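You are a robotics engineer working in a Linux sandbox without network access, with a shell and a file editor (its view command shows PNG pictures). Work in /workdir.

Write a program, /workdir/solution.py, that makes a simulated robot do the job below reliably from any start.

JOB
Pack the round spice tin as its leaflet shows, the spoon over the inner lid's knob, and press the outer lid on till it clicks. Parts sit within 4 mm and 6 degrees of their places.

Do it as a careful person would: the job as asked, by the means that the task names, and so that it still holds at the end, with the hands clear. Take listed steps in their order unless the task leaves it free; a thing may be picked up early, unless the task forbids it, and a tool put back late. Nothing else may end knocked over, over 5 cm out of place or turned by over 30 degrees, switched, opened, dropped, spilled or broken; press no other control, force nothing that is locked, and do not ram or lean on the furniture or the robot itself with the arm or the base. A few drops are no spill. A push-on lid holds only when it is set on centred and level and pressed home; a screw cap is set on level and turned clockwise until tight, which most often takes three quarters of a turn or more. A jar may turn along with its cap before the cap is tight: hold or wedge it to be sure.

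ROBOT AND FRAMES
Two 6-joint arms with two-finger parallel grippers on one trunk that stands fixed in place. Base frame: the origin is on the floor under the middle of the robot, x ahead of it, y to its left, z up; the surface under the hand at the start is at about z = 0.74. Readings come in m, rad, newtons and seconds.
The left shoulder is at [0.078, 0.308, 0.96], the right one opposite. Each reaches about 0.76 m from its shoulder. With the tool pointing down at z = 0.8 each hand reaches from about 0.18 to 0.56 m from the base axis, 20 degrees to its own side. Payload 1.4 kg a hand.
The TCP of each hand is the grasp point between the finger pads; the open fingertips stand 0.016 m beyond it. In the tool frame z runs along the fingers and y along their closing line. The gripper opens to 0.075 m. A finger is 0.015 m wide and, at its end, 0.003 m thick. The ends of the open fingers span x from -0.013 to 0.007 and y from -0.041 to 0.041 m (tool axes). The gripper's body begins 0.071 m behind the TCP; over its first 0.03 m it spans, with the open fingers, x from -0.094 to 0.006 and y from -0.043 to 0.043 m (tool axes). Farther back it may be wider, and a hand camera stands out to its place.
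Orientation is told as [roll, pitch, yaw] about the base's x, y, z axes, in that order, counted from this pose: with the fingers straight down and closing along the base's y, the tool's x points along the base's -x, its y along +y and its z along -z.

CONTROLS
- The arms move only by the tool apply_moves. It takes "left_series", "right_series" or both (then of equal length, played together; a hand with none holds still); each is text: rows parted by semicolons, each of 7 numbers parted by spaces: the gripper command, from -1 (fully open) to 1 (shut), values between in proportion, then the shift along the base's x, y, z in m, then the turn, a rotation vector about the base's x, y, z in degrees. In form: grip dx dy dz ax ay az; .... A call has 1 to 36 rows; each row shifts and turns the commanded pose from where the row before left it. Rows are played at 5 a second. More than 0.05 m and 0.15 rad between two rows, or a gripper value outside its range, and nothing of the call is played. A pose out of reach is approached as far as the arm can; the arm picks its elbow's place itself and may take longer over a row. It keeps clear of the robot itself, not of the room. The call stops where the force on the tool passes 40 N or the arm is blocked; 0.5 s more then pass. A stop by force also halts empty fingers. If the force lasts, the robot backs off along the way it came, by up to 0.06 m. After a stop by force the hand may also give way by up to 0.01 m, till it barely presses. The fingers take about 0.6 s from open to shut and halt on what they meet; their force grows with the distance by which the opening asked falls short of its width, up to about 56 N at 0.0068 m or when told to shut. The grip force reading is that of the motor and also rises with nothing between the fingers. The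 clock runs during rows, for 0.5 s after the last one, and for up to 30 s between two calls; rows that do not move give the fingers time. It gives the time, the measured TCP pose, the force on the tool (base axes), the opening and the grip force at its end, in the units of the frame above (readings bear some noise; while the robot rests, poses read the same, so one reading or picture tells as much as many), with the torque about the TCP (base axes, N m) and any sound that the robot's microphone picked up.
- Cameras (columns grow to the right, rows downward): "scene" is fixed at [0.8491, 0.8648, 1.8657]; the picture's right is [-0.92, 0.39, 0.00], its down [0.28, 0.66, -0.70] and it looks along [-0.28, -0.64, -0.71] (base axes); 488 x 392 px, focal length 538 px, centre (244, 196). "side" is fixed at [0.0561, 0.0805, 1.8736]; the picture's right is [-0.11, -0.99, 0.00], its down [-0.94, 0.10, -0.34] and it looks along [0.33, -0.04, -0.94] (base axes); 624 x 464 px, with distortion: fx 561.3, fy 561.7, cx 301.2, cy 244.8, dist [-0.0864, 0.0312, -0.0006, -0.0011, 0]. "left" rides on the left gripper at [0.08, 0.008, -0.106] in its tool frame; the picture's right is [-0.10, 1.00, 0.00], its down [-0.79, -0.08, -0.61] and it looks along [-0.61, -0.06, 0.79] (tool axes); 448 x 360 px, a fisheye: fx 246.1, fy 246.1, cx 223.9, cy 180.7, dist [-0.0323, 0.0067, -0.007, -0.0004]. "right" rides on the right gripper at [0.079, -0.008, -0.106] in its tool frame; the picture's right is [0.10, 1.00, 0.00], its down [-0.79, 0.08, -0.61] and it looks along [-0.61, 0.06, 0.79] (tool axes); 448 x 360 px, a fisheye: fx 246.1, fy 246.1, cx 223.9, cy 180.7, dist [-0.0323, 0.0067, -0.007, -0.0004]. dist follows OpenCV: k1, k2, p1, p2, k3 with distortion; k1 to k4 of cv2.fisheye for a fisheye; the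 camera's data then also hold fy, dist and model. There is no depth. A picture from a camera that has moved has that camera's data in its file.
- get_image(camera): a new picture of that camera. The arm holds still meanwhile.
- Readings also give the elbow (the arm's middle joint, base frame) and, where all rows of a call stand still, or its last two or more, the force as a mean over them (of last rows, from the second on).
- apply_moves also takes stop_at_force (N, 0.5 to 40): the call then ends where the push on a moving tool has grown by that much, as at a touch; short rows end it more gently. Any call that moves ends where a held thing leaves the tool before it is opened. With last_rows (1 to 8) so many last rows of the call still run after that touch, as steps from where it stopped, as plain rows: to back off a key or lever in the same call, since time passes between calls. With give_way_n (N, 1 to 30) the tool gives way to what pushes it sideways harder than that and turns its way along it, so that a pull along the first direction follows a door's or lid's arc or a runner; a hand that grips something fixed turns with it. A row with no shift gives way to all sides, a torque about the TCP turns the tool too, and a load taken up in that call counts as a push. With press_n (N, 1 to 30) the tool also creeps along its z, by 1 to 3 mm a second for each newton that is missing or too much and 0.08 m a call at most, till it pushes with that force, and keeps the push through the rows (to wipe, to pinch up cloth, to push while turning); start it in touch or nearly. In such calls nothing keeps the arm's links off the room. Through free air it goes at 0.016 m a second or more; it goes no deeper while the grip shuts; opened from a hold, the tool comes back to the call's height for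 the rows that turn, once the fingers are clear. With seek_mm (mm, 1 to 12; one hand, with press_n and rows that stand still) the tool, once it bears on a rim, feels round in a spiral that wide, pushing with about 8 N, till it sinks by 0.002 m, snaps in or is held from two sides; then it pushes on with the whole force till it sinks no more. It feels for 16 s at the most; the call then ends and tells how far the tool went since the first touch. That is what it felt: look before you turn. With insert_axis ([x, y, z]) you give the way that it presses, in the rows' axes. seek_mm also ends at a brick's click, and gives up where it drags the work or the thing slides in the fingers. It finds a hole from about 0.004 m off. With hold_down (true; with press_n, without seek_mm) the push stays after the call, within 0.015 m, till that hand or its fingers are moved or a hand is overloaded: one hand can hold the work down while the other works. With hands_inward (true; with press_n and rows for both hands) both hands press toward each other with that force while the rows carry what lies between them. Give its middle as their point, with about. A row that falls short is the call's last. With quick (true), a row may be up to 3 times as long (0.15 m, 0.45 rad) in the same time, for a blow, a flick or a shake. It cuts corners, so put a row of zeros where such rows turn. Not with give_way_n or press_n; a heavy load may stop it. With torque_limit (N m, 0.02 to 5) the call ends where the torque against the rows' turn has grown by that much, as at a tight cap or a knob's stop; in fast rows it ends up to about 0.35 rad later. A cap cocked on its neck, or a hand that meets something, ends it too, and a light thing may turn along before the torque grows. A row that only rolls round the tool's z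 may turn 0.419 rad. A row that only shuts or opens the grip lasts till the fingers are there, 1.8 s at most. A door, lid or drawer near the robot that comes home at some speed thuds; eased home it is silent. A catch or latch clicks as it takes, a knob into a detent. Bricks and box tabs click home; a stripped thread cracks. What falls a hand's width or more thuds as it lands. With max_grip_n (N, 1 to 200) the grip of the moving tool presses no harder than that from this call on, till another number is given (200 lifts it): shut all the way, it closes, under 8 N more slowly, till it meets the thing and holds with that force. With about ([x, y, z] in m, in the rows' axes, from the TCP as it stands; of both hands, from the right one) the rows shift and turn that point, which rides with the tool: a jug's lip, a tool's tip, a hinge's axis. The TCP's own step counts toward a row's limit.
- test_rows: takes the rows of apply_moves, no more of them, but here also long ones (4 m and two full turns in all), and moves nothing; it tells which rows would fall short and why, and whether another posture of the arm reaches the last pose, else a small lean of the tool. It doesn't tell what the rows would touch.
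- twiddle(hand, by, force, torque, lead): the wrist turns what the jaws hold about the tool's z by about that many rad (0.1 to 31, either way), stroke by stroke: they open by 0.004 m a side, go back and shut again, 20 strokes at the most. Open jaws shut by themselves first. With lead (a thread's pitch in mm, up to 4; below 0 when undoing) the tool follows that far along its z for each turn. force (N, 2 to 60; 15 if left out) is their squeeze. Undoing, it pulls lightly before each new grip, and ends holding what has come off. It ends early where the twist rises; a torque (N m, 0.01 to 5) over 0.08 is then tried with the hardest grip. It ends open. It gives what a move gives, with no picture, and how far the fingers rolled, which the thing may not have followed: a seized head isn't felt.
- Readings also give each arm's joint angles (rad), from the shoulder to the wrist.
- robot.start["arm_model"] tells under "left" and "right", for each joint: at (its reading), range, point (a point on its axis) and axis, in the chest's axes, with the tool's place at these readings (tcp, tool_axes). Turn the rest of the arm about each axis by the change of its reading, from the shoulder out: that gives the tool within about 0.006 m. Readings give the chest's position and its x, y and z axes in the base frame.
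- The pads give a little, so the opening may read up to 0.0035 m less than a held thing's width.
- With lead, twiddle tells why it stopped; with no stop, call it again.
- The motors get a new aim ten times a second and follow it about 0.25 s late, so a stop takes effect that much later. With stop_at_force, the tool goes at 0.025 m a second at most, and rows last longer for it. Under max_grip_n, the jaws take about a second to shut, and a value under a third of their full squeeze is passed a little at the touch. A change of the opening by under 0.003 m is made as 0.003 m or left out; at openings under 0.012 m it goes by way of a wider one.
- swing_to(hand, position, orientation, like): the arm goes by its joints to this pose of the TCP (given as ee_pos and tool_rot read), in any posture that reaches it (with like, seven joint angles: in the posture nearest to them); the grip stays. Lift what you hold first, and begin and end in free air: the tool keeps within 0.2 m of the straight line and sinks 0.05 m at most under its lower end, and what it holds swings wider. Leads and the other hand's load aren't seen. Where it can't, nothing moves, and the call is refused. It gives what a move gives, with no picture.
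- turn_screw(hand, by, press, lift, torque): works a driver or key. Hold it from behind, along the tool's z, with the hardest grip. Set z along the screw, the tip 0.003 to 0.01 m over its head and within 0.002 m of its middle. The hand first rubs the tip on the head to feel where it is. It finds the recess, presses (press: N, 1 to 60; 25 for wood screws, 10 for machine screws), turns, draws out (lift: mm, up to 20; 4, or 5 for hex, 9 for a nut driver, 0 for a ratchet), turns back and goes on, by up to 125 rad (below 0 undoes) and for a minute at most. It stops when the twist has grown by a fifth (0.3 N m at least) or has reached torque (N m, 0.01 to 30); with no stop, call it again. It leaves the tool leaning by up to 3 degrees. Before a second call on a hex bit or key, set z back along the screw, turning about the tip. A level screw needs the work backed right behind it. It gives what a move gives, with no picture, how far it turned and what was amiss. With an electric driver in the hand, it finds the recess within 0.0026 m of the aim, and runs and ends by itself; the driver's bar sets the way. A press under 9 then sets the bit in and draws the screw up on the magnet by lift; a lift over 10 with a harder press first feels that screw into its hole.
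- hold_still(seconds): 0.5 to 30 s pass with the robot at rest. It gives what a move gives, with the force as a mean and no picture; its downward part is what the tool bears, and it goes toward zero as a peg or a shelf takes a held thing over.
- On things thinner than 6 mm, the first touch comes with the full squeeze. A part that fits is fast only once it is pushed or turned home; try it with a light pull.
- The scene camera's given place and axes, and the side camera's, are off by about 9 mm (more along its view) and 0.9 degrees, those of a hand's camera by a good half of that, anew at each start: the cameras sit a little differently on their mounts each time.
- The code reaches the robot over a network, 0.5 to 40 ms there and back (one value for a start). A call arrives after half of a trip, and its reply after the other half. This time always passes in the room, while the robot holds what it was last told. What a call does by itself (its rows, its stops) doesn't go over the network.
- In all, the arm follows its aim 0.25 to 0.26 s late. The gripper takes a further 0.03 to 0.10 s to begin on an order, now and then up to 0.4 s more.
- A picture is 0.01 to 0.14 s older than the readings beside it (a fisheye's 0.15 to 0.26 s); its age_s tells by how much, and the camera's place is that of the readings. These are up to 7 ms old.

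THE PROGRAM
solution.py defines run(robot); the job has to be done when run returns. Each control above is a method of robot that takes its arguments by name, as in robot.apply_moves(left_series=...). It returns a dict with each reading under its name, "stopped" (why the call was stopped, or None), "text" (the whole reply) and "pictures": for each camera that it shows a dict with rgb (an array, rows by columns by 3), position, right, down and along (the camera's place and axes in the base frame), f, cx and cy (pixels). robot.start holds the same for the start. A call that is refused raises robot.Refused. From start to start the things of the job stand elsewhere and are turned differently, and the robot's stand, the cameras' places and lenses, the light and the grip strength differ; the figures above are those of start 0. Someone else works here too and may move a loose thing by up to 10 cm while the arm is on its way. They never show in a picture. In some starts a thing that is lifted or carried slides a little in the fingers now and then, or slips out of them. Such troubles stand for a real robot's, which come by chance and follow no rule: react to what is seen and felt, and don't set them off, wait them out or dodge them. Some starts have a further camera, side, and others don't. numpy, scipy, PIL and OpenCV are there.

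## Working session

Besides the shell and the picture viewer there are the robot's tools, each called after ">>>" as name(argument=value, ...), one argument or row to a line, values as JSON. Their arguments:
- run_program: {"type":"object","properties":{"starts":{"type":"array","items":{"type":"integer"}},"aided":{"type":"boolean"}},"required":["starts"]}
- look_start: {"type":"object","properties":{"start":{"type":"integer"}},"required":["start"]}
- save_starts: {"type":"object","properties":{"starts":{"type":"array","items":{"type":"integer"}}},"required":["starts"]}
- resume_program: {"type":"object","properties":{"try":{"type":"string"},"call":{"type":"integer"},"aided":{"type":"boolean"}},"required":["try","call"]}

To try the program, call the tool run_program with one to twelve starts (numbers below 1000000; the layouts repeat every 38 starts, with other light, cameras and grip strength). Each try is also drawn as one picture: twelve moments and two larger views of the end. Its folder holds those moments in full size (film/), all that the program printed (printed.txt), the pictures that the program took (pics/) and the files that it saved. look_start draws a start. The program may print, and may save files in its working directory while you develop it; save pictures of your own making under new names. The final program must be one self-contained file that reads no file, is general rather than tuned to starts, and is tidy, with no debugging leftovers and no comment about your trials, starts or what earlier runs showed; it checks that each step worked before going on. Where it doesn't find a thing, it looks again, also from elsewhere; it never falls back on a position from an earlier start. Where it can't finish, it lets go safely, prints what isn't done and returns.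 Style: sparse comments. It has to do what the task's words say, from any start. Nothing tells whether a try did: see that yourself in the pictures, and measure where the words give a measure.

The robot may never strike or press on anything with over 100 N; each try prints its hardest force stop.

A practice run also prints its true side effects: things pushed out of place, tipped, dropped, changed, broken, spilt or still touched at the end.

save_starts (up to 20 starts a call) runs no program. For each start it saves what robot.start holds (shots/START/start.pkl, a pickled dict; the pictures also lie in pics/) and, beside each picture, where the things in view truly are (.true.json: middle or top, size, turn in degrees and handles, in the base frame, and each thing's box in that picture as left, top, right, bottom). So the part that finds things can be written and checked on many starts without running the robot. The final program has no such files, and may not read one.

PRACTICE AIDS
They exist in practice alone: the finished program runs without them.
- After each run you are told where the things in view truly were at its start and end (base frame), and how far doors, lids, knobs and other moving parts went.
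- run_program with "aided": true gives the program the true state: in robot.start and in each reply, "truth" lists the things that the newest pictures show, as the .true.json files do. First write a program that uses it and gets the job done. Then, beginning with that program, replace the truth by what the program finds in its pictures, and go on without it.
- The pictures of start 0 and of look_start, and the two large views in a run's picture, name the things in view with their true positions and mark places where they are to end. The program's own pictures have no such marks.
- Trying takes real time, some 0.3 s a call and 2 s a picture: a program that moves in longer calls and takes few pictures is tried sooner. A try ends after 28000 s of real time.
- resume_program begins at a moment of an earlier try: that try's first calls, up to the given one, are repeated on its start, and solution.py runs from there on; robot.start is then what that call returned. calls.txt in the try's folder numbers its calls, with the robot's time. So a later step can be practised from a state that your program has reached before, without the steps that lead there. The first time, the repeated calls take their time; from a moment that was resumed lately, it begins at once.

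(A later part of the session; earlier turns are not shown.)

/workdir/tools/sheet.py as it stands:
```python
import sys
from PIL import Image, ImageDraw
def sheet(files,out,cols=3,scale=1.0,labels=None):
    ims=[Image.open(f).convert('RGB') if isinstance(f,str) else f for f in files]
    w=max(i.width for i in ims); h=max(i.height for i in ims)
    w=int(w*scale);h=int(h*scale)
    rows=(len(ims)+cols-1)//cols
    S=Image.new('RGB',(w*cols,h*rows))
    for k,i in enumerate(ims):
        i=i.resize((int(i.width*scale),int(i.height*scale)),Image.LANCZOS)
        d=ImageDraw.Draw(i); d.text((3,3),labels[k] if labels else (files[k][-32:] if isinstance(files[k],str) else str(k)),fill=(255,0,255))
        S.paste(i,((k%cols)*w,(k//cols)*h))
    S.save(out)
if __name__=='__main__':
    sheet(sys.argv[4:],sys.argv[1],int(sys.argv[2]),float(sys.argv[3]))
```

```bash
cd /workdir && cat src/50_view.py src/55_scene.py
```

```text
# ---------------------------------------------------------------- looking

BEAM_FRONT, BEAM_BOTTOM, BEAM_TOP = 0.169, 0.802, 0.862


def in_sight(picture, camera, points, things):
    """Which points (base frame) a picture from this camera pose can show."""
    C = camera.into(points)
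    clear = picture.shows(picture.pixels(C)) & (C[:, 2] > 0.01)
    share = np.clip((BEAM_TOP - points[:, 2]) / np.maximum(camera.p[2] - points[:, 2], 1e-3), 0, 1)
    clear &= points[:, 0] + share * (camera.p[0] - points[:, 0]) > BEAM_FRONT
    for thing in things:
        if thing.known and clear.any():
            clear &= ~thing.hides(points, camera.p)
    return clear


def peaks(points, votes, least, apart, most):
    """Indices of the best votes, no two of them closer than apart."""
    votes, best = votes.copy(), []
    while len(best) < most and len(votes) and votes.max() > least:
        best.append(int(votes.argmax()))
        votes[np.linalg.norm(points - points[best[-1]], axis=1) < apart] = -1
    return best


class View:
    """One picture of a hand's camera, and the fit of the things' outlines to it."""

    def __init__(self, arm, picture, things):
        self.arm, self.picture, self.things, self.belief = arm, picture, things, arm.belief
        picture.cover_gripper(arm.mount, arm.width)
        self.match, self.share = {}, {}

    @property
    def camera(self):
        return self.arm.pose @ self.arm.mount

    def parts(self, things):
        """The pieces of the things' outlines that are in sight."""
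        parts, camera = [], self.camera
        for thing in things:
            if thing.known:
                pose, facing, shown = thing.pose, 0, 0
                others = [t for t in self.things if t is not thing and not t.doubted]
                for outline in thing.outlines:
                    faces = outline.faces(pose.into(camera.p))
                    clear = faces & in_sight(self.picture, camera, pose.out(outline.points), others)
                    facing, shown = facing + faces.sum(), shown + clear.sum()
                    if clear.sum() >= 6:
                        parts.append((thing, outline.only(clear)))
                self.share[thing] = shown / max(facing, 1)
        return parts

    def fit(self, parts, start=None, widest=12.0):
        i = self.belief.index(dict.fromkeys(self.arm.keys + [key for thing, _ in parts for key in thing.keys]))
        things = list(dict.fromkeys(thing for thing, _ in parts))

        def poses(x):
            values = self.belief.values(i, x)
            camera = (self.arm.pose_at(values) @ self.arm.mount).inv()
            seen = {thing: camera @ thing.pose_at(values) for thing in things}
            return [seen[thing] for thing, _ in parts]

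        fit = Fit(self.picture, [outline for _, outline in parts], poses, self.belief.mean[i],
                  self.belief.covariance[np.ix_(i, i)], None if start is None else start[i], widest)
        fit.index, fit.state = i, self.belief.mean.copy()
        fit.state[i] = fit.x
        fit.matches, fit.weakest, order = {}, {}, np.argsort(-fit.found / (fit.seen + 4))
        for thing in things:
            best = [k for k in order if parts[k][0] is thing][:thing.shape.telling]
            fit.matches[thing] = fit.found[best].sum() / max(fit.seen[best].sum(), 12)
            fit.weakest[thing] = fit.match[best].min()
        return fit

    def guesses(self, parts, key):
        """States to start a fit from, where the slot key is too uncertain for the fit to find its way."""
        i = self.belief.slots[key]
        root = np.linalg.cholesky(self.belief.covariance[np.ix_(i, i)])
        draws = np.random.default_rng(0).normal(0, 1.3, (3000, len(i))) @ root.T
        votes = np.zeros(len(draws))

        def seen(thing, change):
            values = self.belief.values(i, self.belief[key] + change)
            return (self.arm.pose_at(values) @ self.arm.mount).inv() @ thing.pose_at(values)

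        for thing in dict.fromkeys(thing for thing, _ in parts):
            here, outlines = seen(thing, 0.0), [outline for t, outline in parts if t is thing]
            twists = draws @ np.array([twist_between(here, seen(thing, step)) for step in np.eye(len(i)) * 1e-4]) * 1e4
            R = Rotation.from_rotvec(twists[:, 3:]).as_matrix() @ here.R
            votes += edge_votes(self.picture, outlines, here.p + twists[:, :3], R, 2.0)
        states = np.tile(self.belief.mean, (3, 1))
        states[:, i] += draws[np.argsort(-votes)[:3]]
        return states

    def learn(self, things, unsure=None, widest=12.0):
        """Fit what is in sight of these things, and take over what the outlines that match tell."""
        parts = self.parts(things)
        if not parts:
            return
        fits = [self.fit(parts, None, widest)]
        fits += [self.fit(parts, start, 6) for start in (self.guesses(parts, unsure) if unsure else [])]
        fit = max(fits, key=lambda f: f.found.sum() - 0.3 * f.strain)
        self.match.update(fit.matches)
        good = [part for part, match in zip(parts, fit.match) if match > 0.35 and self.confirms(part[0])]
        if good:
            fit = self.fit(good, fit.state, 2)
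            self.belief.condition(fit.index, fit.x, fit.covariance)

    def confirms(self, thing):
        return self.match.get(thing, 0.0) > 0.45

    def misses(self, thing):
        """The thing should show well and does not."""
        return (thing in self.match and not self.confirms(thing) and self.share[thing] > 0.4
                and norm(thing.pose.p - self.camera.p) < 0.42)

    def refit(self, thing, spread):
        """Look for a thing that has shifted by about this spread."""
        kept = self.belief.mean.copy(), self.belief.covariance.copy(), self.match.get(thing, 0.0)
        thing.loosen(spread)
        self.learn([thing], thing.name)
        if self.match.get(thing, 0.0) < 0.6:
            self.belief.mean, self.belief.covariance, self.match[thing] = kept

    def places(self, step, z=TABLE):
        """A grid of the places on the table that the picture shows well enough."""
        camera = self.camera
        x, y = np.meshgrid(np.arange(0.16, 0.86, step), np.arange(-0.60, 0.38, step))
        points = np.stack([x.ravel(), y.ravel(), np.full(x.size, z)], 1)
        ray = camera.p - points
        points = points[(np.linalg.norm(ray, axis=1) < 0.48) & (unit(ray)[:, 2] > 0.58)]
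        return points[in_sight(self.picture, camera, points + 0.02 * UP, [])]

    def ground(self, C, z):
        """Where the ray through a point in the camera's frame meets the height z."""
        camera = self.camera
        ray = camera.R @ C
        return camera.p + ray * (z - camera.p[2]) / ray[2]

    def votes(self, outlines, places, yaws, blur):
        camera = self.camera
        R = camera.R.T @ Rotation.from_rotvec(np.multiply.outer(yaws, UP)).as_matrix()
        return edge_votes(self.picture, outlines, camera.into(places), R, blur)

    def colours(self, pose, points):
        """The colour features of points on a thing, against those of the table around it."""
        def logs(local):
            uv = self.picture.pixels(self.camera.into(pose.out(local)))
            return np.log(sample(self.picture.smooth, uv) + 6) @ FEATURES, self.picture.shows(uv)

        table, shown = logs(np.vstack([circle(r, 0.0, 36) for r in (0.06, 0.09, 0.12)]))
        return logs(points)[0] - np.median(table[shown] if shown.any() else table, axis=0)

    def spice_colour(self, pose):
        return np.median(self.colours(pose, np.vstack([circle(r, CUP.height, 12) for r in (0.006, 0.013, 0.019)])), 0)

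    def shows_spoon(self, pose):
        """Handle and bowl stand out from the table, which shows through the ring."""
        brass = np.vstack([np.linspace([0.015, 0, 0.007], [0.038, 0, 0.007], 8), circle(0.005, 0.012, 8) + [BOWL, 0, 0]])
        brass, hole = (np.linalg.norm(self.colours(pose, points) * [0.5, 1, 1], axis=1)
                       for points in (brass, circle(0.002, 0.004, 6)))
        return np.percentile(brass, 20) > max(0.2, np.median(hole))

# ---------------------------------------------------------------- finding things

# In the leaflet's order, with the colour features against the table.
SPICES = {"salt": (0.2, -0.51, -0.14), "fenugreek": (-0.6, -0.08, 0.67), "chilli": (-0.8, 0.69, -0.92),
          "turmeric": (-0.5, 1.16, 1.0), "pepper": (-1.15, -0.43, -0.16), "coriander": (-0.2, -0.08, 0.05),
          "cumin": (-0.8, 0.13, -0.05)}
COLOUR_SPREAD = np.array([0.25, 0.12, 0.08])


def colour_distances(colour):
    return np.linalg.norm((np.array(list(SPICES.values())) - colour) / COLOUR_SPREAD, axis=1)


class Scene:
    """Finds the things in the hands' pictures and keeps track of them."""

    def __init__(self, robot):
        self.robot, self.belief = robot, Belief()
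        self.arms = {hand: Arm(robot, self.belief, hand) for hand in SIDE}
        self.tin, self.inner, self.outer, self.spoon, self.leaflet, self.trial = (
            Thing(self.belief, name, shape) for name, shape in (
                ("tin", TIN), ("inner lid", INNER_LID), ("outer lid", OUTER_LID), ("spoon", SPOON),
                ("leaflet", LEAFLET), ("trial", CUP)))
        self.things, self.cups = [self.tin, self.inner, self.outer, self.spoon], []
        self.spices, self.numbers, self.leaflet_votes = {}, itertools.count(1), 0.0
        self.pictures = {hand: Picture(robot.start["pictures"][hand]) for hand in SIDE}

    def get(self, name):
        """The thing of this name, if it is known where it is."""
        thing = self.spices.get(name) or next((thing for thing in self.things if thing.name == name), None)
        return thing if thing and thing.known and (thing.carrier or not thing.doubted) else None

    def picture(self, arm):
        self.pictures[arm.hand] = Picture(self.robot.get_image(camera=arm.hand)["pictures"][arm.hand])
        return self.pictures[arm.hand]

    def look(self, arm, search=False):
        picture = self.picture(arm)
        view = View(arm, picture, self.things)
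        view.learn(self.things, arm.hand if self.belief.spread(arm.hand)[3:5].max() > 0.03 else None)
        for thing in sorted(self.things, key=lambda t: t is not self.tin):
            if view.misses(thing):
                view.refit(thing, slack(0.004, 0.004, 0.08, 0.08) if thing is arm.load
                           else slack(0.005, yaw=0.1 * self.shows_yaw(thing)))
            if view.confirms(thing) or view.misses(thing):
                thing.doubted = view.misses(thing)
                thing.sightings = 0 if thing.doubted else thing.sightings + 1
        if search or any(view.misses(thing) and not thing.carrier for thing in self.things):
            self.find_discs(view)
            self.find_cups(view)
            self.find_spoon(view)
        for cup in self.cups:
            if view.confirms(cup) and view.share[cup] > 0.8 and not cup.carrier:
                cup.colours.append((view.spice_colour(cup.pose), view.match[cup] / norm(cup.pose.p - view.camera.p) ** 2))
        self.name_cups()
        return view

    def shows_yaw(self, thing):
        return thing.shape is SPOON or any(t.carrier is thing and norm(t.rest.p[:2]) > 0.02 for t in self.things)

    def anywhere(self, thing):
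        return slack(0.1, 0.0003, 0.002, 0.3 * self.shows_yaw(thing))

    def wanted(self, view, thing):
        return not thing.carrier and not view.confirms(thing)

    def vacant(self, view, xy, radius):
        """No thing that the picture confirms, or that is being used, stands in the way."""
        return all(norm(t.pose.out(np.array([x, 0, 0]))[:2] - xy) > r + radius - 0.012
                   for t in self.things if t.known and not self.wanted(view, t) and not isinstance(t.carrier, Arm)
                   for x, r, _, _ in t.shape.solids)

    def attempt(self, view, shape, pose, reach, share=0.5):
        """How well a thing of this shape fits near the pose, if that share of it is in sight."""
        self.trial.shape = shape
        self.trial.put(pose, self.anywhere(self.trial))
        parts = view.parts([self.trial])
        if view.share[self.trial] < share or len(parts) < shape.telling:
            return 0.0
        fit = view.fit(parts, None, reach)
        return (fit.matches[self.trial] + fit.weakest[self.trial]) / 2 - 0.01 * max(fit.strain - 8, 0)

    def accept(self, view, thing, pose, reach):
        thing.put(pose, self.anywhere(thing))
        view.learn([thing], None, reach)
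        thing.doubted, thing.sightings = not view.confirms(thing), 1

    def find_discs(self, view):
        for _ in range(3):
            places, trials = view.places(0.006), []
            discs = [thing for thing in (self.tin, self.inner, self.outer) if self.wanted(view, thing)]
            tops = {thing: thing.shape.outlines[0].points[0, 2] * UP for thing in discs}
            for disc in discs if len(places) else ():
                votes = view.votes([disc.shape.outlines[0].only(np.s_[::3])], places, 0.0, 3.0)
                for ray in view.camera.into(places[peaks(places, votes, 0.08, 0.05, 3)] + tops[disc]):
                    poses = {thing: Pose(view.ground(ray, TABLE + top[2]) - top) for thing, top in tops.items()}
                    trials += [(self.attempt(view, thing.shape, pose, 12), thing, pose)
                               for thing, pose in poses.items() if self.vacant(view, pose.p[:2], 0.085)]
            match, thing, pose = max(trials, key=lambda trial: trial[0], default=(0, None, None))
            if match < 0.7:
                return
            self.accept(view, thing, pose, 12)

    def find_cups(self, view):
        places = view.places(0.003)
        votes = view.votes([round_outline(0.027, 0.042, 20)], places, 0.0, 1.2)
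        for ray in view.camera.into(places[peaks(places, votes, 0.22, 0.04, 12)] + CUP.height * UP):
            pose, behind = Pose(at(view.ground(ray, TABLE + CUP.height), TABLE)), view.ground(ray, TABLE)
            if not self.vacant(view, pose.p[:2], 0.028):
                continue
            # The foot of a cup behind can look like a rim.
            needed = 0.68 if self.vacant(view, behind[:2], 0.028) else 0.85
            colour = view.spice_colour(pose)
            shape = WHITE_CUP if colour_distances(colour).argmin() == 0 else CUP
            if colour_distances(colour).min() < 4 and self.attempt(view, shape, pose, 4, 0.6) > needed:
                cup = Thing(self.belief, f"cup {next(self.numbers)}", shape)
                for old in [c for c in self.cups if self.wanted(view, c) and norm(c.xy - pose.p[:2]) < 0.04]:
                    self.forget(old)
                self.cups.append(cup)
                self.things.append(cup)
                self.accept(view, cup, pose, 4)
                cup.colours.append((colour, 1.0))

    def forget(self, cup):
        self.cups.remove(cup)
        self.things.remove(cup)

    def name_cups(self):
        """Give each spice that is still on the table the cup that suits its colour best."""
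        used = {name: cup for name, cup in self.spices.items() if cup.carrier}
        cups = [cup for cup in self.cups if not cup.carrier]
        names = [name for name in SPICES if name not in used]
        cost = np.zeros((len(cups), len(names)))
        for row, cup in zip(cost, cups):
            colours, weights = zip(*cup.colours)
            distance = dict(zip(SPICES, colour_distances(np.average(colours, 0, weights))))
            row[:] = [min(distance[name], 5) ** 2 + 8 * cup.doubted for name in names]
        self.spices = {**used, **{names[j]: cups[i] for i, j in zip(*linear_sum_assignment(cost)) if cost[i, j] < 25}}
        for cup in cups:
            if cup.doubted and cup not in self.spices.values():
                self.forget(cup)

    def find_spoon(self, view):
        places = view.places(0.0025)
        if not self.wanted(view, self.spoon) or not len(places):
            return
        votes = view.votes([round_outline(0.0135, 0.011, 14)], places, 0.0, 1.2)
        ends = [places[k] for k in peaks(places, votes, 0.15, 0.012, 40) if self.vacant(view, places[k, :2], 0.02)]
        if not ends:
            return
        yaws = np.tile(np.radians(np.arange(0, 360, 3.0)), 2 * len(ends))
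        rings = np.repeat(ends, 240, 0)
        rings[:, :2] -= along(yaws).T * np.tile(np.repeat([0.0, BOWL], 120), len(ends))[:, None]
        votes = view.votes([SPOON.outlines[k].only(np.s_[::2]) for k in (0, 2, 4, 5)], rings, yaws, 1.2)
        poses = [Pose(rings[k], rz(yaws[k])) for k in peaks(rings, votes, 0.15, 0.02, 3)]
        poses += [pose @ Pose([BOWL, 0, 0], rz(np.pi)) for pose in poses[:1]]
        match, pose = max([(self.attempt(view, SPOON, pose, 4, 0.92), pose) for pose in poses
                           if view.shows_spoon(pose)], key=lambda trial: trial[0], default=(0, None))
        if match > 0.55:
            self.accept(view, self.spoon, pose, 4)

    def find_leaflet(self, view):
        x, y, yaws = (a.ravel() for a in np.meshgrid(np.arange(0.5, 0.85, 0.008), np.arange(-0.3, 0.3, 0.012),
                                                     np.arange(-0.45, 0.46, 0.04)))
        places = np.stack([x, y, np.full(len(x), TABLE)], 1)
        votes = self.leaflet_votes = self.leaflet_votes + view.votes(LEAFLET.outlines, places, yaws, 2.5)
        if votes.max() > 0.12:
            self.leaflet.put(Pose(places[votes.argmax()], rz(yaws[votes.argmax()])), slack())
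```

```bash
cd /workdir && cat src/60_plan.py src/70_job.py src/80_pack.py
```

```text
# ---------------------------------------------------------------- planning

# Sections of a finger in the tool frame: z, front and back in x, thickness.
FINGER_SECTIONS = np.array([[16, -3.5, 7.3, 2.6], [8, -11.2, 6.8, 4.4], [0, -17.7, 6.3, 6.2], [-8, -23, 5.8, 8],
                            [-24, -34, 5, 15.7], [-52, -78, 5, 27], [-62, -92, 5, 27]]) / 1000
HAND_BODY = np.array([*itertools.product(np.linspace(-94, 6, 5), np.linspace(-48, 48, 4), [-69]),
                      *itertools.product((-100, 20), (-50, 50), (-110, -190)),
                      *itertools.product((50, 66, 96), (-22, 0, 22), (-95, -125))]) / 1000
WORK_EDGE = 0.39
TRAVEL_HEIGHT = 0.072
PITCHES = np.radians([-20, -10, 0, 8, 15, 20, 25, 30, 35, 40, 45, 50, 56])
HEADINGS = np.radians(np.arange(-110, 111, 10))
RELAY_COST = 3.0

Carry = collections.namedtuple("Carry", "cost arm grip pitch turned yaw spot")


def hand_points(opening):
    z = -np.sort(-np.r_[np.arange(0.016, -0.024, -0.004), np.linspace(-0.024, -0.062, 6)])
    front, back, thickness = (np.interp(-z, -FINGER_SECTIONS[:, 0], FINGER_SECTIONS[:, k]) for k in (1, 2, 3))
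    finger = np.vstack([np.c_[front + k * (back - front), opening / 2 + outer * thickness, z]
                        for k, outer in ((0, 0), (0, 1), (0.5, 1), (1, 1))])
    return np.vstack([finger, finger * [1, -1, 1], HAND_BODY])


def underside(shape):
    return np.vstack([circle(radius, 0.0, 12) + [x, 0, 0] for x, radius, _, _ in shape.solids])


def upright(thing):
    pose = thing.pose
    return Pose(pose.p, rz(bearing(pose.R[:, 0]) if thing.shape is SPOON else 0.0))


class Room:
    """What stands in a hand's way, each thing taken as solid down to the table."""

    def __init__(self, scene, without=None):
        things = [t for t in scene.things if t.known and t is not without and not isinstance(t.carrier, Arm)
                  and (t.carrier or not t.doubted)]
        self.solids = np.array([[*t.pose.out(np.array([x, 0, top])), radius, t.shape is TIN]
                                for t in things for x, radius, _, top in t.shape.solids]).reshape(-1, 5)
        self.leaflet = scene.leaflet.pose if scene.leaflet.known else None

    def clearance(self, points, centre=None):
        """The least gap around each set of points; about a centre inside the tin, that is hollow."""
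        x, y, z = np.moveaxis(points, -1, 0)
        gap = np.minimum(np.maximum(x - BEAM_FRONT, z - BEAM_TOP), np.maximum(WORK_EDGE - y, z - TABLE - 0.06))
        for *middle, top, radius, hollow in self.solids:
            across = np.hypot(x - middle[0], y - middle[1]) - radius
            if hollow and centre is not None and norm(centre - middle) < radius:
                across = -across - 0.002
            gap = np.minimum(gap, np.maximum(across, z - top))
        if self.leaflet:
            x, y, z = np.moveaxis(self.leaflet.into(points), -1, 0)
            slope = (z * LEAFLET_DEPTH - x * LEAFLET_HEIGHT) / np.hypot(LEAFLET_DEPTH, LEAFLET_HEIGHT)
            gap = np.minimum(gap, np.max([np.abs(y) - LEAFLET_HALF, slope, z - LEAFLET_HEIGHT], 0) - 0.008)
        return gap.min(-1)

    def gaps(self, poses, points, centre=None):
        return self.clearance(np.array([pose.out(points) for pose in poses]), centre)


def ways(arm, room, pose, grips, fine=False):
    """The cost and the turn of each way to hold a thing at this pose. Round things count the best turn alone."""
    outward, best = bearing(pose.p - shoulder(arm.hand)), {}
    for grip in grips:
        holds = []
        for pitch, turned in itertools.product(PITCHES, outward + HEADINGS if grip.turns is None else grip.turns):
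            tool = pose @ grip.hold(turned, pitch)
            cost = arm.strain(tool) + ((pitch - 0.15) / (0.25 if fine else 0.5)) ** 2
            if cost < np.inf:
                holds.append((cost + arm.strain(tool.moved(TRAVEL_HEIGHT * UP)) / 2, pitch, turned, tool))
        if holds:
            points = hand_points(grip.width + 0.005 if fine else grip.opening)
            gaps = room.gaps([tool for *_, tool in holds], points, pose.p[:2])
            for (cost, pitch, turned, _), gap in zip(holds, gaps + (0.006 if fine else 0.0)):
                cost += 30 * np.exp(-gap / 0.003) + 2 * np.exp(-gap / 0.012) + grip.cost
                key = grip, pitch, None if grip.turns is None else turned
                if gap > 0.002 and cost < best.get(key, (np.inf,))[0]:
                    best[key] = cost, turned
    return best


def link(arm, here, there, goal, spot=None):
    """The cheapest carry between two sets of ways."""
    carries = [Carry(here[key][0] + there[key][0], arm, key[0], key[1], here[key][1],
                     bearing(goal.R[:, 0]) + (there[key][1] if key[2] is None else 0.0), spot)
               for key in here if key in there]
    return min(carries, key=lambda carry: carry.cost, default=Carry(np.inf, *[None] * 6))


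def free_spots(room, thing, arm, count):
    """Roomy places on the table that this arm and the right one reach with ease."""
    x, y = np.meshgrid(np.arange(0.27, 0.58, 0.015), np.arange(-0.44, 0.24, 0.015))
    places = np.stack([x.ravel(), y.ravel(), np.full(x.size, TABLE)], 1)
    gap = room.clearance(places[:, None] + circle(min(thing.shape.radius, 0.095), 0.0, 16))
    stretch = sum((np.linalg.norm((places - shoulder(hand))[:, :2], axis=1) - 0.38) ** 2 for hand in {arm.hand, "right"})
    votes = np.where(gap > 0.015, 10 + np.minimum(gap, 0.06) / 0.02 - stretch / 0.01, -1)
    return places[peaks(places, votes, 0, 0.05, count)]


def plan_carry(scene, thing, goal):
    """How to bring a thing to its goal in the tin: at once with the right hand, or by way of a free spot."""
    right, room, shape = scene.arms["right"], Room(scene, thing), thing.shape
    packed = thing.carrier is scene.tin
    at_goal = ways(right, room, goal, shape.grips[:1], fine=True)
    here = {arm: ways(arm, room, upright(thing), shape.grips, packed) for arm in scene.arms.values()}
    best = link(right, here[right], at_goal, goal)
    for arm in here:
        if min([cost for cost, _ in here[arm].values()], default=np.inf) + RELAY_COST > best.cost:
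            continue
        for spot in free_spots(room, thing, arm, 4):
            outward = bearing(spot - shoulder("right"))
            for yaw in outward + np.radians([0, 45, -45, 90, -90]) if shape is SPOON else [0.0]:
                pose = Pose(spot - at(along(yaw) * BOWL / 2 * (shape is SPOON), 0), rz(yaw))
                first = link(arm, here[arm], ways(arm, room, pose, shape.grips), pose, pose.p)
                second = link(right, ways(right, room, pose, shape.grips[:1]), at_goal, goal)
                if first.cost + second.cost + RELAY_COST < best.cost:
                    best = first._replace(cost=first.cost + second.cost + RELAY_COST)
    if best.cost == np.inf:
        raise Trouble("no hand can get at it")
    return best


def plan_route(scene, arm, goal):
    """Poses that lead to the goal: straight up, over all that stands about, and straight down."""
    points, room, best = hand_points(arm.width), Room(scene), (-np.inf, None)
    if arm.load:
        points = np.vstack([points, arm.pose.into(arm.load.pose.out(underside(arm.load.shape)))])
    home = np.array([0.40, -0.15 * SIDE[arm.hand]])
    for height, detour in itertools.product(TRAVEL_HEIGHT + np.array([0, 0.02, 0.05, 0.09, 0.13]), (0, 0.4, 1)):
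        a, b = (pose.moved(max(0, TABLE + height - pose.out(points)[:, 2].min()) * UP) for pose in (arm.target, goal))
        straight = line(arm.hand, a, b, 0.02)
        middle = straight[(len(straight) - 1) // 2]
        middle = middle.moved(at(home - middle.p[:2], 0) * detour)
        path = line(arm.hand, a, middle, 0.02) + line(arm.hand, middle, b, 0.02)
        if all(arm.strain(pose, 0.02) < np.inf for pose in path):
            gaps = room.gaps([arm.target, goal] + path, points)
            if gaps[2:].min() > best[0] + 0.002:
                best = gaps[2:].min(), [a, middle, b, goal]
            if best[0] > min(0.013, max(0.004, gaps[:2].min() - 0.002)):
                break
    if best[0] < 0:
        raise Trouble(f"there is no clear way for the {arm.hand} hand")
    return best[1]


def visible_share(scene, arm, tool, thing):
    points = thing.pose.out(underside(thing.shape) + thing.shape.height * UP * 0.8)
    return in_sight(scene.pictures[arm.hand], tool @ arm.mount, points, []).mean()


def plan_viewpoint(scene, arm, point, turned=0.0, distance=0.24):
    """A pose from which the camera sees the point from above, clear of the fingers; None if there is none."""
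    room, points, outward = Room(scene), hand_points(OPEN), bearing(point - shoulder(arm.hand))
    ahead, best = arm.mount.out(distance * unit(np.array([0, -0.33, 1]))), (np.inf, None)
    for heading, pitch in itertools.product(HEADINGS[1::2], np.radians([-10, 0, 12, 24])):
        R = tool_axes(outward + heading, pitch)
        tool = Pose(point - R @ ahead, R)
        cost = arm.strain(tool) + 2 * (heading - turned) ** 2 + (pitch / 0.3) ** 2
        if cost < best[0] and room.gaps([tool], points)[0] > 0.02:
            shown = in_sight(scene.pictures[arm.hand], tool @ arm.mount, point + circle(0.03, 0.0, 8), [])
            best = min(best, (cost + 30 * (1 - shown.mean()), tool), key=lambda option: option[0])
    return best[1]

# ---------------------------------------------------------------- handling

PARK = {"right": Pose([0.28, -0.40, 0.98], tool_axes(-0.4)), "left": Pose([0.28, 0.43, 0.98], tool_axes(0.5))}
# Position, heading and pitch of the poses from which the hands look over the table.
VANTAGES = {"right": [(0.40, -0.25, 0.98, 0, 0), (0.29, -0.26, 0.99, 0, 0), (0.55, -0.35, 0.95, 0, 18),
                      (0.48, -0.14, 0.96, 25, 10), (0.31, -0.06, 0.99, 10, 0)],
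            "left": [(0.30, 0.14, 0.99, -10, 0), (0.42, 0.16, 0.97, 0, 5), (0.55, 0.20, 0.95, 0, 22),
                     (0.46, 0.05, 0.95, -30, 15), (0.31, 0.03, 0.97, -70, 5)]}
NAMES = ["tin", *SPICES, "inner lid", "spoon", "outer lid"]


class Handling:
    """Looking for, taking and setting down the things, each step checked by eye and by feel."""

    def __init__(self, robot):
        self.scene = Scene(robot)
        self.tin, self.right = self.scene.tin, self.scene.arms["right"]
        self.random = np.random.default_rng(1)

    def park(self, arm):
        if norm(arm.target.p - PARK[arm.hand].p) > 0.02:
            arm.travel(*plan_route(self.scene, arm, PARK[arm.hand]))

    def go(self, arm, pose):
        for other in self.scene.arms.values():
            if other is not arm:
                self.park(other)
        arm.travel(*plan_route(self.scene, arm, pose))

    def calibrate(self, arm):
        for attempt in range(4):
            mount, match = calibrate_mount(arm.hand, self.scene.pictures[arm.hand], arm.width)
            if match > 0.6:
                arm.mount = mount
                return
            x, y, z, heading, pitch = VANTAGES[arm.hand][attempt]
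            self.go(arm, Pose([x, y, z], tool_axes(*np.radians([heading, pitch]))))
            self.scene.picture(arm)
        raise Trouble(f"the {arm.hand} camera does not show its fingers")

    def found(self, names):
        return all(thing and (thing.carrier or thing.sightings > 1) for thing in map(self.scene.get, names))

    def survey(self, names, thorough=False):
        """Look over the whole table, from other poses each time round, till these things are found."""
        for scatter in (0.0 if thorough else 0.5, 1.0, 1.0):
            for hand, vantages in VANTAGES.items():
                arm = self.scene.arms[hand]
                for vantage in vantages:
                    if self.found(names) and not thorough:
                        return
                    x, y, z, heading, pitch = vantage + scatter * self.random.uniform(-1, 1, 5) * [0.04, 0.05, 0.02, 25, 4]
                    pose = Pose([x, y, z], tool_axes(*np.radians([heading, pitch])))
                    if arm.strain(pose) < np.inf and Room(self.scene).gaps([pose], hand_points(OPEN))[0] > 0.02:
                        self.go(arm, pose)
                        view = self.scene.look(arm, search=True)
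                        if thorough:
                            self.scene.find_leaflet(view)
            thorough = False
        if not self.found(names):
            raise Trouble("not found: " + ", ".join(name for name in names if not self.found([name])))

    def inspect(self, arm, point, turned=0.0, search=False):
        pose = plan_viewpoint(self.scene, arm, point, turned)
        if pose:
            self.go(arm, pose)
            return self.scene.look(arm, search)

    def locate(self, name, arm=None, near=None):
        """The thing of this name; if it is not where it was, look around there and then everywhere."""
        for turned in (0.0, 0.9, -0.9) if near is not None else ():
            if not self.found([name]):
                self.inspect(arm, at(near, TABLE + 0.03), turned, search=True)
        self.survey([name])
        return self.scene.get(name)

    def take(self, name, carry):
        arm, grip, thing = carry.arm, carry.grip, self.scene.get(name)
        planned, packed = upright(thing), thing.carrier is self.tin

        def grasp(height):
            return (upright(thing) @ grip.hold(carry.turned, carry.pitch)).moved(height * UP)

        def check():
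            moved = twist_between(planned, upright(thing))
            if self.scene.get(name) is not thing or norm(moved[:2]) > 0.012 or abs(moved[5]) > 0.2:
                raise Trouble("it is no longer where it was")

        arm.open(grip.width + 0.007 if packed and thing in self.scene.cups else grip.opening)
        above = thing.shape.height - grip.point[2] + 0.008
        if visible_share(self.scene, arm, grasp(0.055), thing) < 0.5:
            self.inspect(arm, thing.pose.p + thing.shape.height * UP)
            check()
        self.go(arm, grasp(0.055))
        self.scene.look(arm)
        check()
        arm.steer(grasp(above))
        self.scene.look(arm)
        check()
        arm.settle(grasp(above), 0.0015 if packed else 0.003, 0.005, 3)
        arm.steer(grasp(0.0))
        if arm.miss(grasp(0.0))[2] < -0.007 or not arm.settle(grasp(0.0), 0.003, 0.002, 4) and norm(arm.miss(grasp(0.0))) > 0.005:
            raise Trouble("the fingers did not get around it")
        arm.shut(grip.force)
        if abs(arm.width - grip.width) > 0.0035:
            raise Trouble(f"the fingers closed to {arm.width * 1000:.0f} mm instead of on it")
        pose = thing.pose if thing.shape is SPOON else Pose(thing.pose.p, rz(carry.turned))
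        shift = arm.pose.R[:, 1] * arm.pose.into(pose.out(grip.point))[1]
        thing.put(pose.moved(-shift), [0.0015, 0.0005, 0.0015, 0.02, 0.03, 0.02], arm)
        arm.load, arm.held_width = thing, arm.width
        clear = max(0.0, BEAM_FRONT + 0.014 - thing.pose.out(underside(thing.shape))[:, 0].min())
        low = arm.target.moved([clear, 0, 0.01])
        arm.move(low, low.moved((TABLE + TRAVEL_HEIGHT - 0.01 - min(thing.pose.p[2], TABLE + 0.05)) * UP), step=0.015)
        self.watch(arm)

    def watch(self, arm):
        """Make sure that the load is still in the fingers, and see how it sits there."""
        if abs(arm.width - arm.held_width) < 0.005:
            view = self.scene.look(arm)
            if not view.misses(arm.load) or abs(arm.width - arm.held_width) < 0.001:
                return view
        raise Trouble("it slipped from the fingers")

    @staticmethod
    def holding(arm, pose):
        """The tool's pose that brings the load to this pose."""
        return pose @ arm.load.pose.inv() @ arm.pose

    def align(self, arm, goal, height, across, tries=3):
        """Bring the load to this height over its goal till a new picture shows it there."""
        for attempt in range(tries):
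            arm.settle(self.holding(arm, goal().moved(height * UP)), across, 0.004, 4)
            self.watch(arm)
            if norm((goal().p - arm.load.pose.p)[:2]) < 1.3 * across:
                return

    def lower(self, arm, goal, height):
        pose = self.holding(arm, goal().moved(height * UP))
        arm.steer(pose)
        return arm.miss(pose)[2] > -0.007

    def land(self, arm, goal, across):
        """Go down the last millimetres till the load stands."""
        pose = self.holding(arm, goal())
        arm.steer(pose)
        for _ in range(4):
            miss = arm.miss(pose)
            if miss[2] > -0.0015 and norm(miss[:2]) < across:
                break
            arm.steer(pose, (0.8, 0.8, 0.8 * (-0.006 < miss[2] < -0.0015 or miss[2] > 0)))
        return miss[2] > -0.004

    def release(self, arm, z, carrier, play):
        thing, pose = arm.load, upright(arm.load)
        arm.open(arm.width + play)
        arm.load = None
        thing.put(Pose(at(pose.p, z), pose.R), slack(0.0015, 0.0004, 0.003, 0.03 * (thing.shape is SPOON)), carrier)
        arm.trim[2] = 0.0
        arm.move(arm.target.moved(0.055 * UP), step=0.012)
        return self.scene.look(arm)

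    def set_down(self, arm, spot):
        self.go(arm, self.holding(arm, spot.moved(0.055 * UP)))
        self.watch(arm)
        if Room(self.scene).clearance(spot.out(underside(arm.load.shape))) < 0.008:
            raise Trouble("the spot to set it down is taken")
        if not (self.lower(arm, lambda: spot, 0.012) and self.land(arm, lambda: spot, 0.01)):
            raise Trouble("something is in the way of setting it down")
        self.release(arm, TABLE, None, 0.018)

# ---------------------------------------------------------------- the job

RING, FLOOR = 0.058, 0.004
SEATS = {**dict.fromkeys(SPICES, FLOOR), "inner lid": 0.046, "spoon": 0.049, "outer lid": 0.045}
# The leaflet's places around the salt, clockwise from above, and the way that the spoon's bowl points.
BEARINGS = {name: -k * np.pi / 3 for k, name in enumerate(SPICES) if k}
BEARINGS["spoon"] = BEARINGS["coriander"]


class Packing(Handling):
    def ring_turn(self, without=None):
        """The turn of the ring of cups in the tin's frame: as they stand, or at first as suits the arm."""
        ways_out = [cup.local.p[:2] @ rz(BEARINGS[name])[:2, :2] for name, cup in self.scene.spices.items()
                    if name in BEARINGS and name != without and cup.carrier is self.tin]
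        if ways_out:
            return bearing(np.sum(ways_out, 0))
        return bearing(self.tin.pose.into(self.tin.pose.p * 2 - shoulder("right"))) - 0.7

    def seat(self, name):
        """Where a thing belongs, in the base frame."""
        angle = self.ring_turn(name) + BEARINGS.get(name, 0.0)
        xy = RING * along(angle) * (name in BEARINGS and name in SPICES)
        if name == "spoon":
            xy = self.scene.inner.local.p[:2]
        pose = self.tin.pose @ Pose(at(xy, SEATS[name]), rz(angle))
        return Pose(pose.p, rz(bearing(pose.R[:, 0]) if name == "spoon" else 0.0))

    def fetch(self, name):
        """End with the thing in the right hand, held as its seat needs; returns its yaw at the seat."""
        for _ in range(3):
            self.locate("tin")
            carry = plan_carry(self.scene, self.locate(name), self.seat(name))
            self.take(name, carry)
            if carry.spot is None:
                return carry.yaw
            self.set_down(carry.arm, Pose(carry.spot, rz(carry.yaw)))
        raise Trouble("it cannot be taken the right way")

    def pack(self, name):
        arm, yaw = self.right, self.fetch(name)
        planned = self.seat(name)

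        def goal():
            seat = self.seat(name)
            if self.tin.doubted or norm(seat.p - planned.p) > 0.02:
                raise Trouble("the tin is no longer where it was")
            return seat if name == "spoon" else Pose(seat.p, rz(yaw))

        if name in SPICES:
            self.insert(arm, goal, (0.060, 0.047, 0.025, 0.008), 0.001)
            self.release(arm, TABLE + FLOOR, self.tin, 0.006)
        elif name == "inner lid":
            self.insert(arm, goal, (0.025, 0.015, 0.004), 0.001)
            self.release(arm, TABLE + SEATS[name], self.tin, 0.018)
        elif name == "spoon":
            self.insert(arm, goal, (0.032, 0.023, 0.008), 0.0008)
            self.release(arm, TABLE + SEATS[name], self.tin, 0.012)
        else:
            self.close(arm, goal)

    def insert(self, arm, goal, heights, across):
        """Lower the load by these heights over its goal; the second is just above what it has to pass."""
        self.go(arm, self.holding(arm, goal().moved(heights[0] * UP)))
        self.watch(arm)
        for _ in range(4):
            self.align(arm, goal, heights[0], 1.5 * across, 2)
            if self.lower(arm, goal, heights[1]):
                self.align(arm, goal, heights[1], across)
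                if all(self.lower(arm, goal, height) and self.watch(arm) for height in heights[2:]):
                    if self.land(arm, goal, 0.0015):
                        return
            arm.trim[2] = 0.0
            arm.move(self.holding(arm, goal().moved((heights[0] + 0.01) * UP)), step=0.012)
            arm.move(self.holding(arm, goal().moved(heights[0] * UP)))
            self.watch(arm)
        raise Trouble("it does not go in")

    def close(self, arm, goal):
        self.go(arm, self.holding(arm, goal().moved(0.035 * UP)))
        self.watch(arm)
        self.align(arm, goal, 0.035, 0.001, 2)
        self.lower(arm, goal, 0.018)
        self.align(arm, goal, 0.018, 0.0007, 3)
        self.lower(arm, goal, 0.004)
        self.watch(arm)
        self.land(arm, goal, 0.002)
        self.watch(arm)
        self.release(arm, TABLE + SEATS["outer lid"], self.tin, 0.02)

    def recover(self, name):
        for arm in self.scene.arms.values():
            if arm.load and abs(arm.width - arm.held_width) < 0.005:
                spot = free_spots(Room(self.scene), arm.load, arm, 1)[0]
                self.set_down(arm, Pose(spot, rz(bearing(arm.load.pose.R[:, 0]))))
            elif arm.load:
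                thing, arm.load = arm.load, None
                thing.put(Pose(at(thing.xy, TABLE)), slack(0.01))
                thing.doubted, thing.sightings = True, 0
                arm.open()
                self.locate(name, arm, thing.xy)
            elif arm.grip > 0.9:
                arm.open(arm.width + 0.02)

    def run(self):
        for arm in self.scene.arms.values():
            self.calibrate(arm)
        self.survey(NAMES, thorough=True)
        for name in NAMES[1:]:
            for attempt in range(5):
                try:
                    self.pack(name)
                    break
                except Trouble as trouble:
                    print(f"{name}: {trouble}")
                    self.recover(name)
            else:
                return
        self.park(self.right)
```

```bash
cd /workdir && cat exp/dbg.py tools/lib.py tools/show.py tools/build.py tools/ed.py; ls runs/011_start2; ls runs/011_start2/pics | head -20; ls runs/011_start2/pics | wc -l; head -20 runs/011_start2/calls.txt | cut -c1-150
```

```text
import pickle, time, sys, traceback
TRUE_NAME={'tin':'round spice tin','inner lid':'flat inner lid','outer lid':'deep outer lid','spoon':'brass spice spoon',**{n:n+' cup' for n in SPICES}}
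def f1(v): return '['+' '.join('%5.1f'%x for x in v)+']'
class Rec:
    def __init__(s,robot):
        s.r=robot; s.log=[('start',{},s.slim(robot.start))]; s.last=robot.start; s.start=robot.start; s.Refused=robot.Refused; s.truth={}; s.fresh=set(); s.note(robot.start); s.snaps=[]; s.lines=[]; s.job=None; s.name='tin'
    def slim(s,out): return {**{k:v for k,v in out.items() if k!='arm_model'},'pictures':{c:{k:v for k,v in p.items() if k!='rgb'} for c,p in out.get('pictures',{}).items()}}
    def note(s,out):
        for t in out.get('truth',[]): s.truth[t['name']]=t
        if 'truth' in out: s.fresh={t['name'] for t in out['truth']}
    def say(s,*a): s.lines.append('%3d '%(len(s.log)-1)+' '.join(map(str,a)))
    def __getattr__(s,n):
        def f(**k):
            out=getattr(s.r,n)(**k); s.log.append((n,k,s.slim(out))); s.note(out)
            if 'left_ee_pos' in out:
                s.last=out; ex=[l for l in out['text'].split('\n') if l and not l.startswith(('left','right','chest','time','picture','truth'))]
                if ex and n!='get_image' or out.get('stopped'): s.say('!!',out.get('stopped'),ex)
            return out
        return f
    def true(s,n):
        tr=s.truth.get(TRUE_NAME.get(n))
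        if tr:
            yaw=np.radians(tr['yaw']); return at(np.array(tr['centre'][:2])-.0285*(n=='spoon')*along(yaw),tr['foot_top_z'][0]),yaw,tr['tilt']
    def save(s):
        pickle.dump(s.log,open('log.pkl','wb')); pickle.dump(s.snaps,open('snaps.pkl','wb')); open('trace.txt','w').write('\n'.join(s.lines)+'\n')
def state(S):
    B=S.belief; nm={c:n for n,c in S.spices.items()}; sh={TIN:'tin',CUP:'cup',WHITE_CUP:'white',INNER_LID:'inner',OUTER_LID:'outer',SPOON:'spoon',LEAFLET:'leaflet'}
    return dict(mean=B.mean.copy(),cov=B.covariance.astype(np.float64),slots=dict(B.slots),
      arms={h:dict(q=a.q,lag=a.lag,width=a.width,mount=(a.mount.p,a.mount.R),reading=(a.reading.p,a.reading.R),load=a.load and a.load.name) for h,a in S.arms.items()},
      things=[dict(key=t.name,name=nm.get(t,t.name),shape=sh[t.shape],rest=(t.rest.p,t.rest.R) if t.known else None,carrier=t.carrier and t.carrier.keys[0],doubted=t.doubted,sightings=t.sightings,colours=list(t.colours)) for t in S.things+[S.leaflet]])
_look=Scene.look
def look(S,arm,*a,**k):
    rb=S.robot; st=state(S); t0=time.process_time(); v=_look(S,arm,*a,**k); fr=sys._getframe(1); tags=[]
    while fr and len(tags)<3: tags.append(fr.f_code.co_name); fr=fr.f_back
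    tag='<'.join(t for t in tags if t not in('run','pack','watch','<genexpr>'))[:22]
    nm={c:n for n,c in S.spices.items()}; st.update(call=len(rb.log)-1,hand=arm.hand,tag=tag,target=rb.name,truth=dict(rb.truth),fresh=set(rb.fresh),after={nm.get(t,t.name):(t.pose.p,t.pose.R,v.match.get(t)) for t in S.things if t.known},cam=(v.camera.p,v.camera.R)); rb.snaps.append(st)
    t=S.spices.get(rb.name) or next((x for x in S.things if x.name==rb.name),None); txt=''
    if t and t.known and S.tin.known:
        rel=t.pose.p-S.tin.pose.p; txt='%-5s est%s m%.2f/%.2f'%(rb.name[:5],f1(rel*1000),v.match.get(t,-1),v.match.get(S.tin,-1)); tr,tt=rb.true(rb.name),rb.true('tin')
        if t.carrier is arm: txt+=' tilt%.1f'%np.degrees(np.arccos(min(1,t.pose.R[2,2])))
        if tr and tt: txt+=' err%s%s t%d'%(f1((rel-tr[0]+tt[0])*1000),'' if TRUE_NAME[rb.name] in rb.fresh else '(old)',tr[2])+(' yaw%.1f'%np.degrees(wrap(bearing(t.pose.R[:,0])-tr[1])) if t.shape is SPOON else '')
    rb.say(arm.hand[0],'%-22s'%tag,txt,'F%s w%.1f %.1fs'%(f1(arm.force),arm.width*1000,time.process_time()-t0),' '.join('?%s:%.2f'%(nm.get(x,x.name)[:5],v.match[x]) for x in S.things if v.misses(x)))
    return v
Scene.look=look
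_pack=Packing.pack
def pack(J,name,*a,**k): J.scene.robot.name=name; return _pack(J,name,*a,**k)
Packing.pack=pack
_plan=plan_carry
def plan_carry(S,t,goal):
    c=_plan(S,t,goal); S.robot.say('PLAN',S.robot.name,c.arm.hand,'cost %.1f pitch %.0f turned %.0f yaw %.0f x %.3f'%(c.cost,np.degrees(c.pitch),np.degrees(c.turned),np.degrees(c.yaw),c.grip.point[0]),'spot',c.spot); return c
def summary(rb):
    if not rb.true('tin'): return
    tin=rb.true('tin')[0]; P={n:rb.true(n)[0]-tin for n in TRUE_NAME if rb.true(n)}
    ring=[n for n in SPICES if n in BEARINGS and norm(P[n][:2])<.08]; a=bearing(np.sum([P[n][:2]@rz(BEARINGS[n])[:2,:2] for n in ring],0)) if ring else 0
    E={n:norm(P[n][:2]-(RING*along(a+BEARINGS[n]) if n in SPICES and n in BEARINGS else 0))*1000 for n in P if n!='tin'}
    print('ERR',' '.join('%s %.1f'%(n[:3],e) for n,e in E.items()),'spoonyaw %.1f'%np.degrees(wrap(rb.true('spoon')[1]-a-BEARINGS['spoon'])),'z',' '.join('%.0f'%(P[n][2]*1000) for n in ('inner lid','spoon','outer lid')))
def run(robot):
    rb=Rec(robot); t0=time.process_time(); global print; import builtins; plain=builtins.print
    def print(*a): plain(*a); rb.say('>>',*a)
    try: J=rb.job=Packing(rb); main(J,rb) if 'main' in globals() else J.run()
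    except Exception: print(traceback.format_exc()[-900:])
    finally:
        try: summary(rb)
        except Exception as e: print('no summary',e)
        print('calls',len(rb.log),'pics',len(rb.snaps),'t %.0f cpu %.0f'%(rb.last['time_s'],time.process_time()-t0)); rb.save()
import glob,pickle,json,sys,time,os
for _f in sorted(glob.glob('/workdir/src/[0-8]*.py')): exec(compile(open(_f).read(),_f,'exec'))
np.set_printoptions(precision=2,suppress=True,linewidth=200)
sys.path.insert(0,'/workdir/tools')
from sheet import sheet
from PIL import Image
def read_pose(r,h): return Pose(r[h+'_ee_pos'],Rotation.from_euler('xyz',r[h+'_tool_rot']).as_matrix()@DOWN_POSE)
def start(s): return pickle.load(open(f'/workdir/shots/{s}/start.pkl','rb'))
def truth(s):
    T={}
    for f in glob.glob(f'/workdir/shots/{s}/pics/*.true.json'):
        for t in json.load(open(f))['things']: T[t['name']]=t
    return T
TRUE_NAME={'tin':'round spice tin','inner lid':'flat inner lid','outer lid':'deep outer lid','spoon':'brass spice spoon',**{n:n+' cup' for n in SPICES}}
def canvas(pic,k=2,mask=False):
    im=pic.rgb.copy()
    if mask: im[pic.free==0]=im[pic.free==0]*.6+[0,0,90]
    return cv2.resize(im.astype(np.uint8),None,fx=k,fy=k,interpolation=cv2.INTER_CUBIC)
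def dots(im,uv,k=2,col=(255,0,255)):
    for u,v in (uv+.5)*k-.5:
        if 0<=u<im.shape[1]-1 and 0<=v<im.shape[0]-1: im[int(v):int(v)+2,int(u):int(u)+2]=col
def overlay(view,k=2):
    im=canvas(view.picture,k); cam=view.camera
    for t,o in view.parts(view.things): dots(im,view.picture.pixels(cam.into(t.pose.out(o.points))),k,(255,0,255) if view.match.get(t,0)>.45 else (0,255,255))
    return Image.fromarray(im)
class Dummy:
    def __init__(s,st): s.start=st
SHAPES=lambda: {'tin':TIN,'inner lid':INNER_LID,'outer lid':OUTER_LID,'spoon':SPOON,'salt':WHITE_CUP,**{n:CUP for n in list(SPICES)[1:]}}
def restore(sn):
    B=Belief(); B.mean,B.covariance,B.slots=sn['mean'].copy(),sn['cov'].copy(),dict(sn['slots'])
    A={}
    for h in SIDE:
        a=A[h]=Arm.__new__(Arm); a.belief,a.hand,a.keys,a.q,a.lag,a.width,a.mount,a.load=B,h,[h],sn['q'],sn['lag'],sn['width'],Pose(*sn['mount']),None
    T={n:Thing(B,n,s) for n,s in SHAPES().items()}
    for n,(p,R,c) in sn['things'].items():
        T[n].rest=Pose(p,R); T[n].carrier=A.get(c) or T.get(c)
        if c in A: A[c].load=T[n]
    return View(A[sn['h']],Picture(sn['data']),list(T.values())),T
def snaps(run): return pickle.load(open(f'/workdir/runs/{run}/snaps.pkl','rb'))
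def true_pose(n,tr):
    yaw=np.radians(tr['yaw']) if n=='spoon' else 0.
    return Pose(at(np.array(tr['centre'][:2])-.0285*(n=='spoon')*along(yaw),tr['foot_top_z'][0]),rz(yaw))
def anch(pattern='*'):
    D=[]
    for f in sorted(glob.glob(f'/tmp/anch_{pattern}.pkl')):
        for i,d in enumerate(pickle.load(open(f,'rb'))):
            p=Picture.__new__(Picture); p.__dict__=d['pic']; d['pic']=p; d['cam']=Pose(*d['cam']); d['id']=f[10:-4]+':%d'%i; D.append(d)
    return D
def world(d):
    B=Belief(); W={}
    for n,s in SHAPES().items():
        if TRUE_NAME[n] in d['T']: W[n]=Thing(B,n,s); W[n].put(true_pose(n,d['T'][TRUE_NAME[n]]),slack())
    return W
def unwrap(d,W,n,radii,z,k=180):
    """picture sampled on circles of the thing"""
    P=np.stack([circle(r,z,k) for r in radii]); return sample(d['pic'].rgb,d['pic'].pixels(d['cam'].into(W[n].pose.out(P))))
def crop(d,p,size,k=4):
    C=d['cam'].into(p); uv=d['pic'].pixels(C); h=max(12,size/norm(C)*246); M=np.array([[2*h/200,0,uv[0]-h],[0,2*h/200,uv[1]-h]])
    return cv2.warpAffine(d['pic'].rgb,M,(200,200),flags=cv2.INTER_CUBIC|cv2.WARP_INVERSE_MAP).clip(0,255).astype(np.uint8),M
SH={'tin':TIN,'cup':CUP,'white':WHITE_CUP,'inner':INNER_LID,'outer':OUTER_LID,'spoon':SPOON,'leaflet':LEAFLET}
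_logs={}
def log(run):
    if run not in _logs: _logs[run]=pickle.load(open(f'/workdir/runs/{run}/log.pkl','rb'))
    return _logs[run]
def reply(run,call):
    r=dict(log(run)[call][2]); r['pictures']={c:{**p,'rgb':np.array(Image.open(f'/workdir/runs/{run}/pics/{call:03d}_{c}.png').convert('RGB'))} for c,p in r['pictures'].items()}; return r
class Replay:
    def __init__(s,st): s.start=st
    def get_image(s,camera): return s.reply
def scene_of(run,sn):
    rb=Replay(reply(run,0)); S=Scene(rb); B=S.belief; B.mean,B.covariance,B.slots=sn['mean'].copy(),sn['cov'].copy(),dict(sn['slots']); rb.reply=reply(run,sn['call']); by=dict(S.arms); by.update({t.name:t for t in S.things+[S.leaflet]})
    for d in sn['things']:
        if d['key'] not in by: c=by[d['key']]=Thing(B,d['key'],SH[d['shape']]); S.cups.append(c); S.things.append(c)
    for d in sn['things']:
        t=by[d['key']]; t.rest=d['rest'] and Pose(*d['rest']); t.carrier=by.get(d['carrier']); t.doubted,t.sightings,t.colours=d['doubted'],d['sightings'],list(d['colours'])
        if d['name'] in SPICES: S.spices[d['name']]=t
    for h,d in sn['arms'].items():
        a=S.arms[h]; a.q,a.lag,a.width,a.mount,a.reading,a.load=d['q'],d['lag'],d['width'],Pose(*d['mount']),Pose(*d['reading']),by.get(d['load']); a.target=a.pose
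    S.numbers=itertools.count(1000); return S,S.arms[sn['hand']]
def snap(run,call): return next(s for s in snaps(run) if s['call']>=call)
"""show.py [-r raw] RUN:call,call ...  -> view/a.png (current code replayed on the stored state)"""
from lib import *
ims=[];labs=[]; raw='-r' in sys.argv
for a in sys.argv[1:]:
    if a[0]=='-': continue
    run,calls=a.split(':'); SN=snaps(run)
    for c in calls.split(','):
        sn=next(s for s in SN if s['call']>=int(c)); S,arm=scene_of(run,sn); v=S.look(arm,'-s' in sys.argv); nm={c:n for n,c in S.spices.items()}
        ims.append(Image.fromarray(canvas(v.picture)) if raw else overlay(v)); labs.append(f"{run}:{sn['call']}")
        print(labs[-1],' '.join('%s %.2f/%.1f'%(nm.get(t,t.name)[:5],m,v.share[t]) for t,m in v.match.items()))
cols=2 if len(ims)<=4 else 3; sheet(ims,'/workdir/view/a.png',cols,.8 if cols==2 else .6,labs)
import sys,glob
parts=sorted(glob.glob('/workdir/src/[0-8]*.py'))
extra=sys.argv[1:]
if not extra: parts+=sorted(glob.glob('/workdir/src/9*.py'))
open('/workdir/solution.py','w').write(''.join(open(f).read().rstrip('\n')+'\n\n' for f in parts+extra).rstrip('\n')+'\n')
def sub(f,a,b):
    f='/workdir/src/'+f if '/' not in f else f
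    s=open(f).read(); assert s.count(a)==1,(f,s.count(a),a[:80]); open(f,'w').write(s.replace(a,b))
def between(f,a,b,new):
    f='/workdir/src/'+f if '/' not in f else f
    s=open(f).read(); assert s.count(a)==1,(f,s.count(a),a); i=s.index(a); j=s.index(b,i+1) if b else len(s); open(f,'w').write(s[:i]+new+s[j:])
calls.txt
film
film.png
log.pkl
pics
printed.txt
snaps.pkl
solution.py
trace.txt
000_left.json
000_left.png
000_right.json
000_right.png
000_scene.json
000_scene.png
000_side.json
000_side.png
003_right.json
003_right.png
006_right.json
006_right.png
008_right.json
008_right.png
011_right.json
011_right.png
015_left.json
015_left.png
017_left.json
017_left.png
252
1 2.6 s apply_moves
2 4.7 s apply_moves
3 4.7 s get_image
4 8.6 s apply_moves
5 8.6 s get_image
6 12.7 s apply_moves
7 12.7 s get_image
8 16.6 s apply_moves
9 16.6 s get_image
10 20.6 s apply_moves
11 23.5 s apply_moves
12 23.5 s get_image
13 27.9 s apply_moves
14 27.9 s get_image
15 31.2 s apply_moves
16 31.3 s get_image
17 34.7 s apply_moves
18 34.7 s get_image
19 38.2 s apply_moves
20 38.2 s get_image
```

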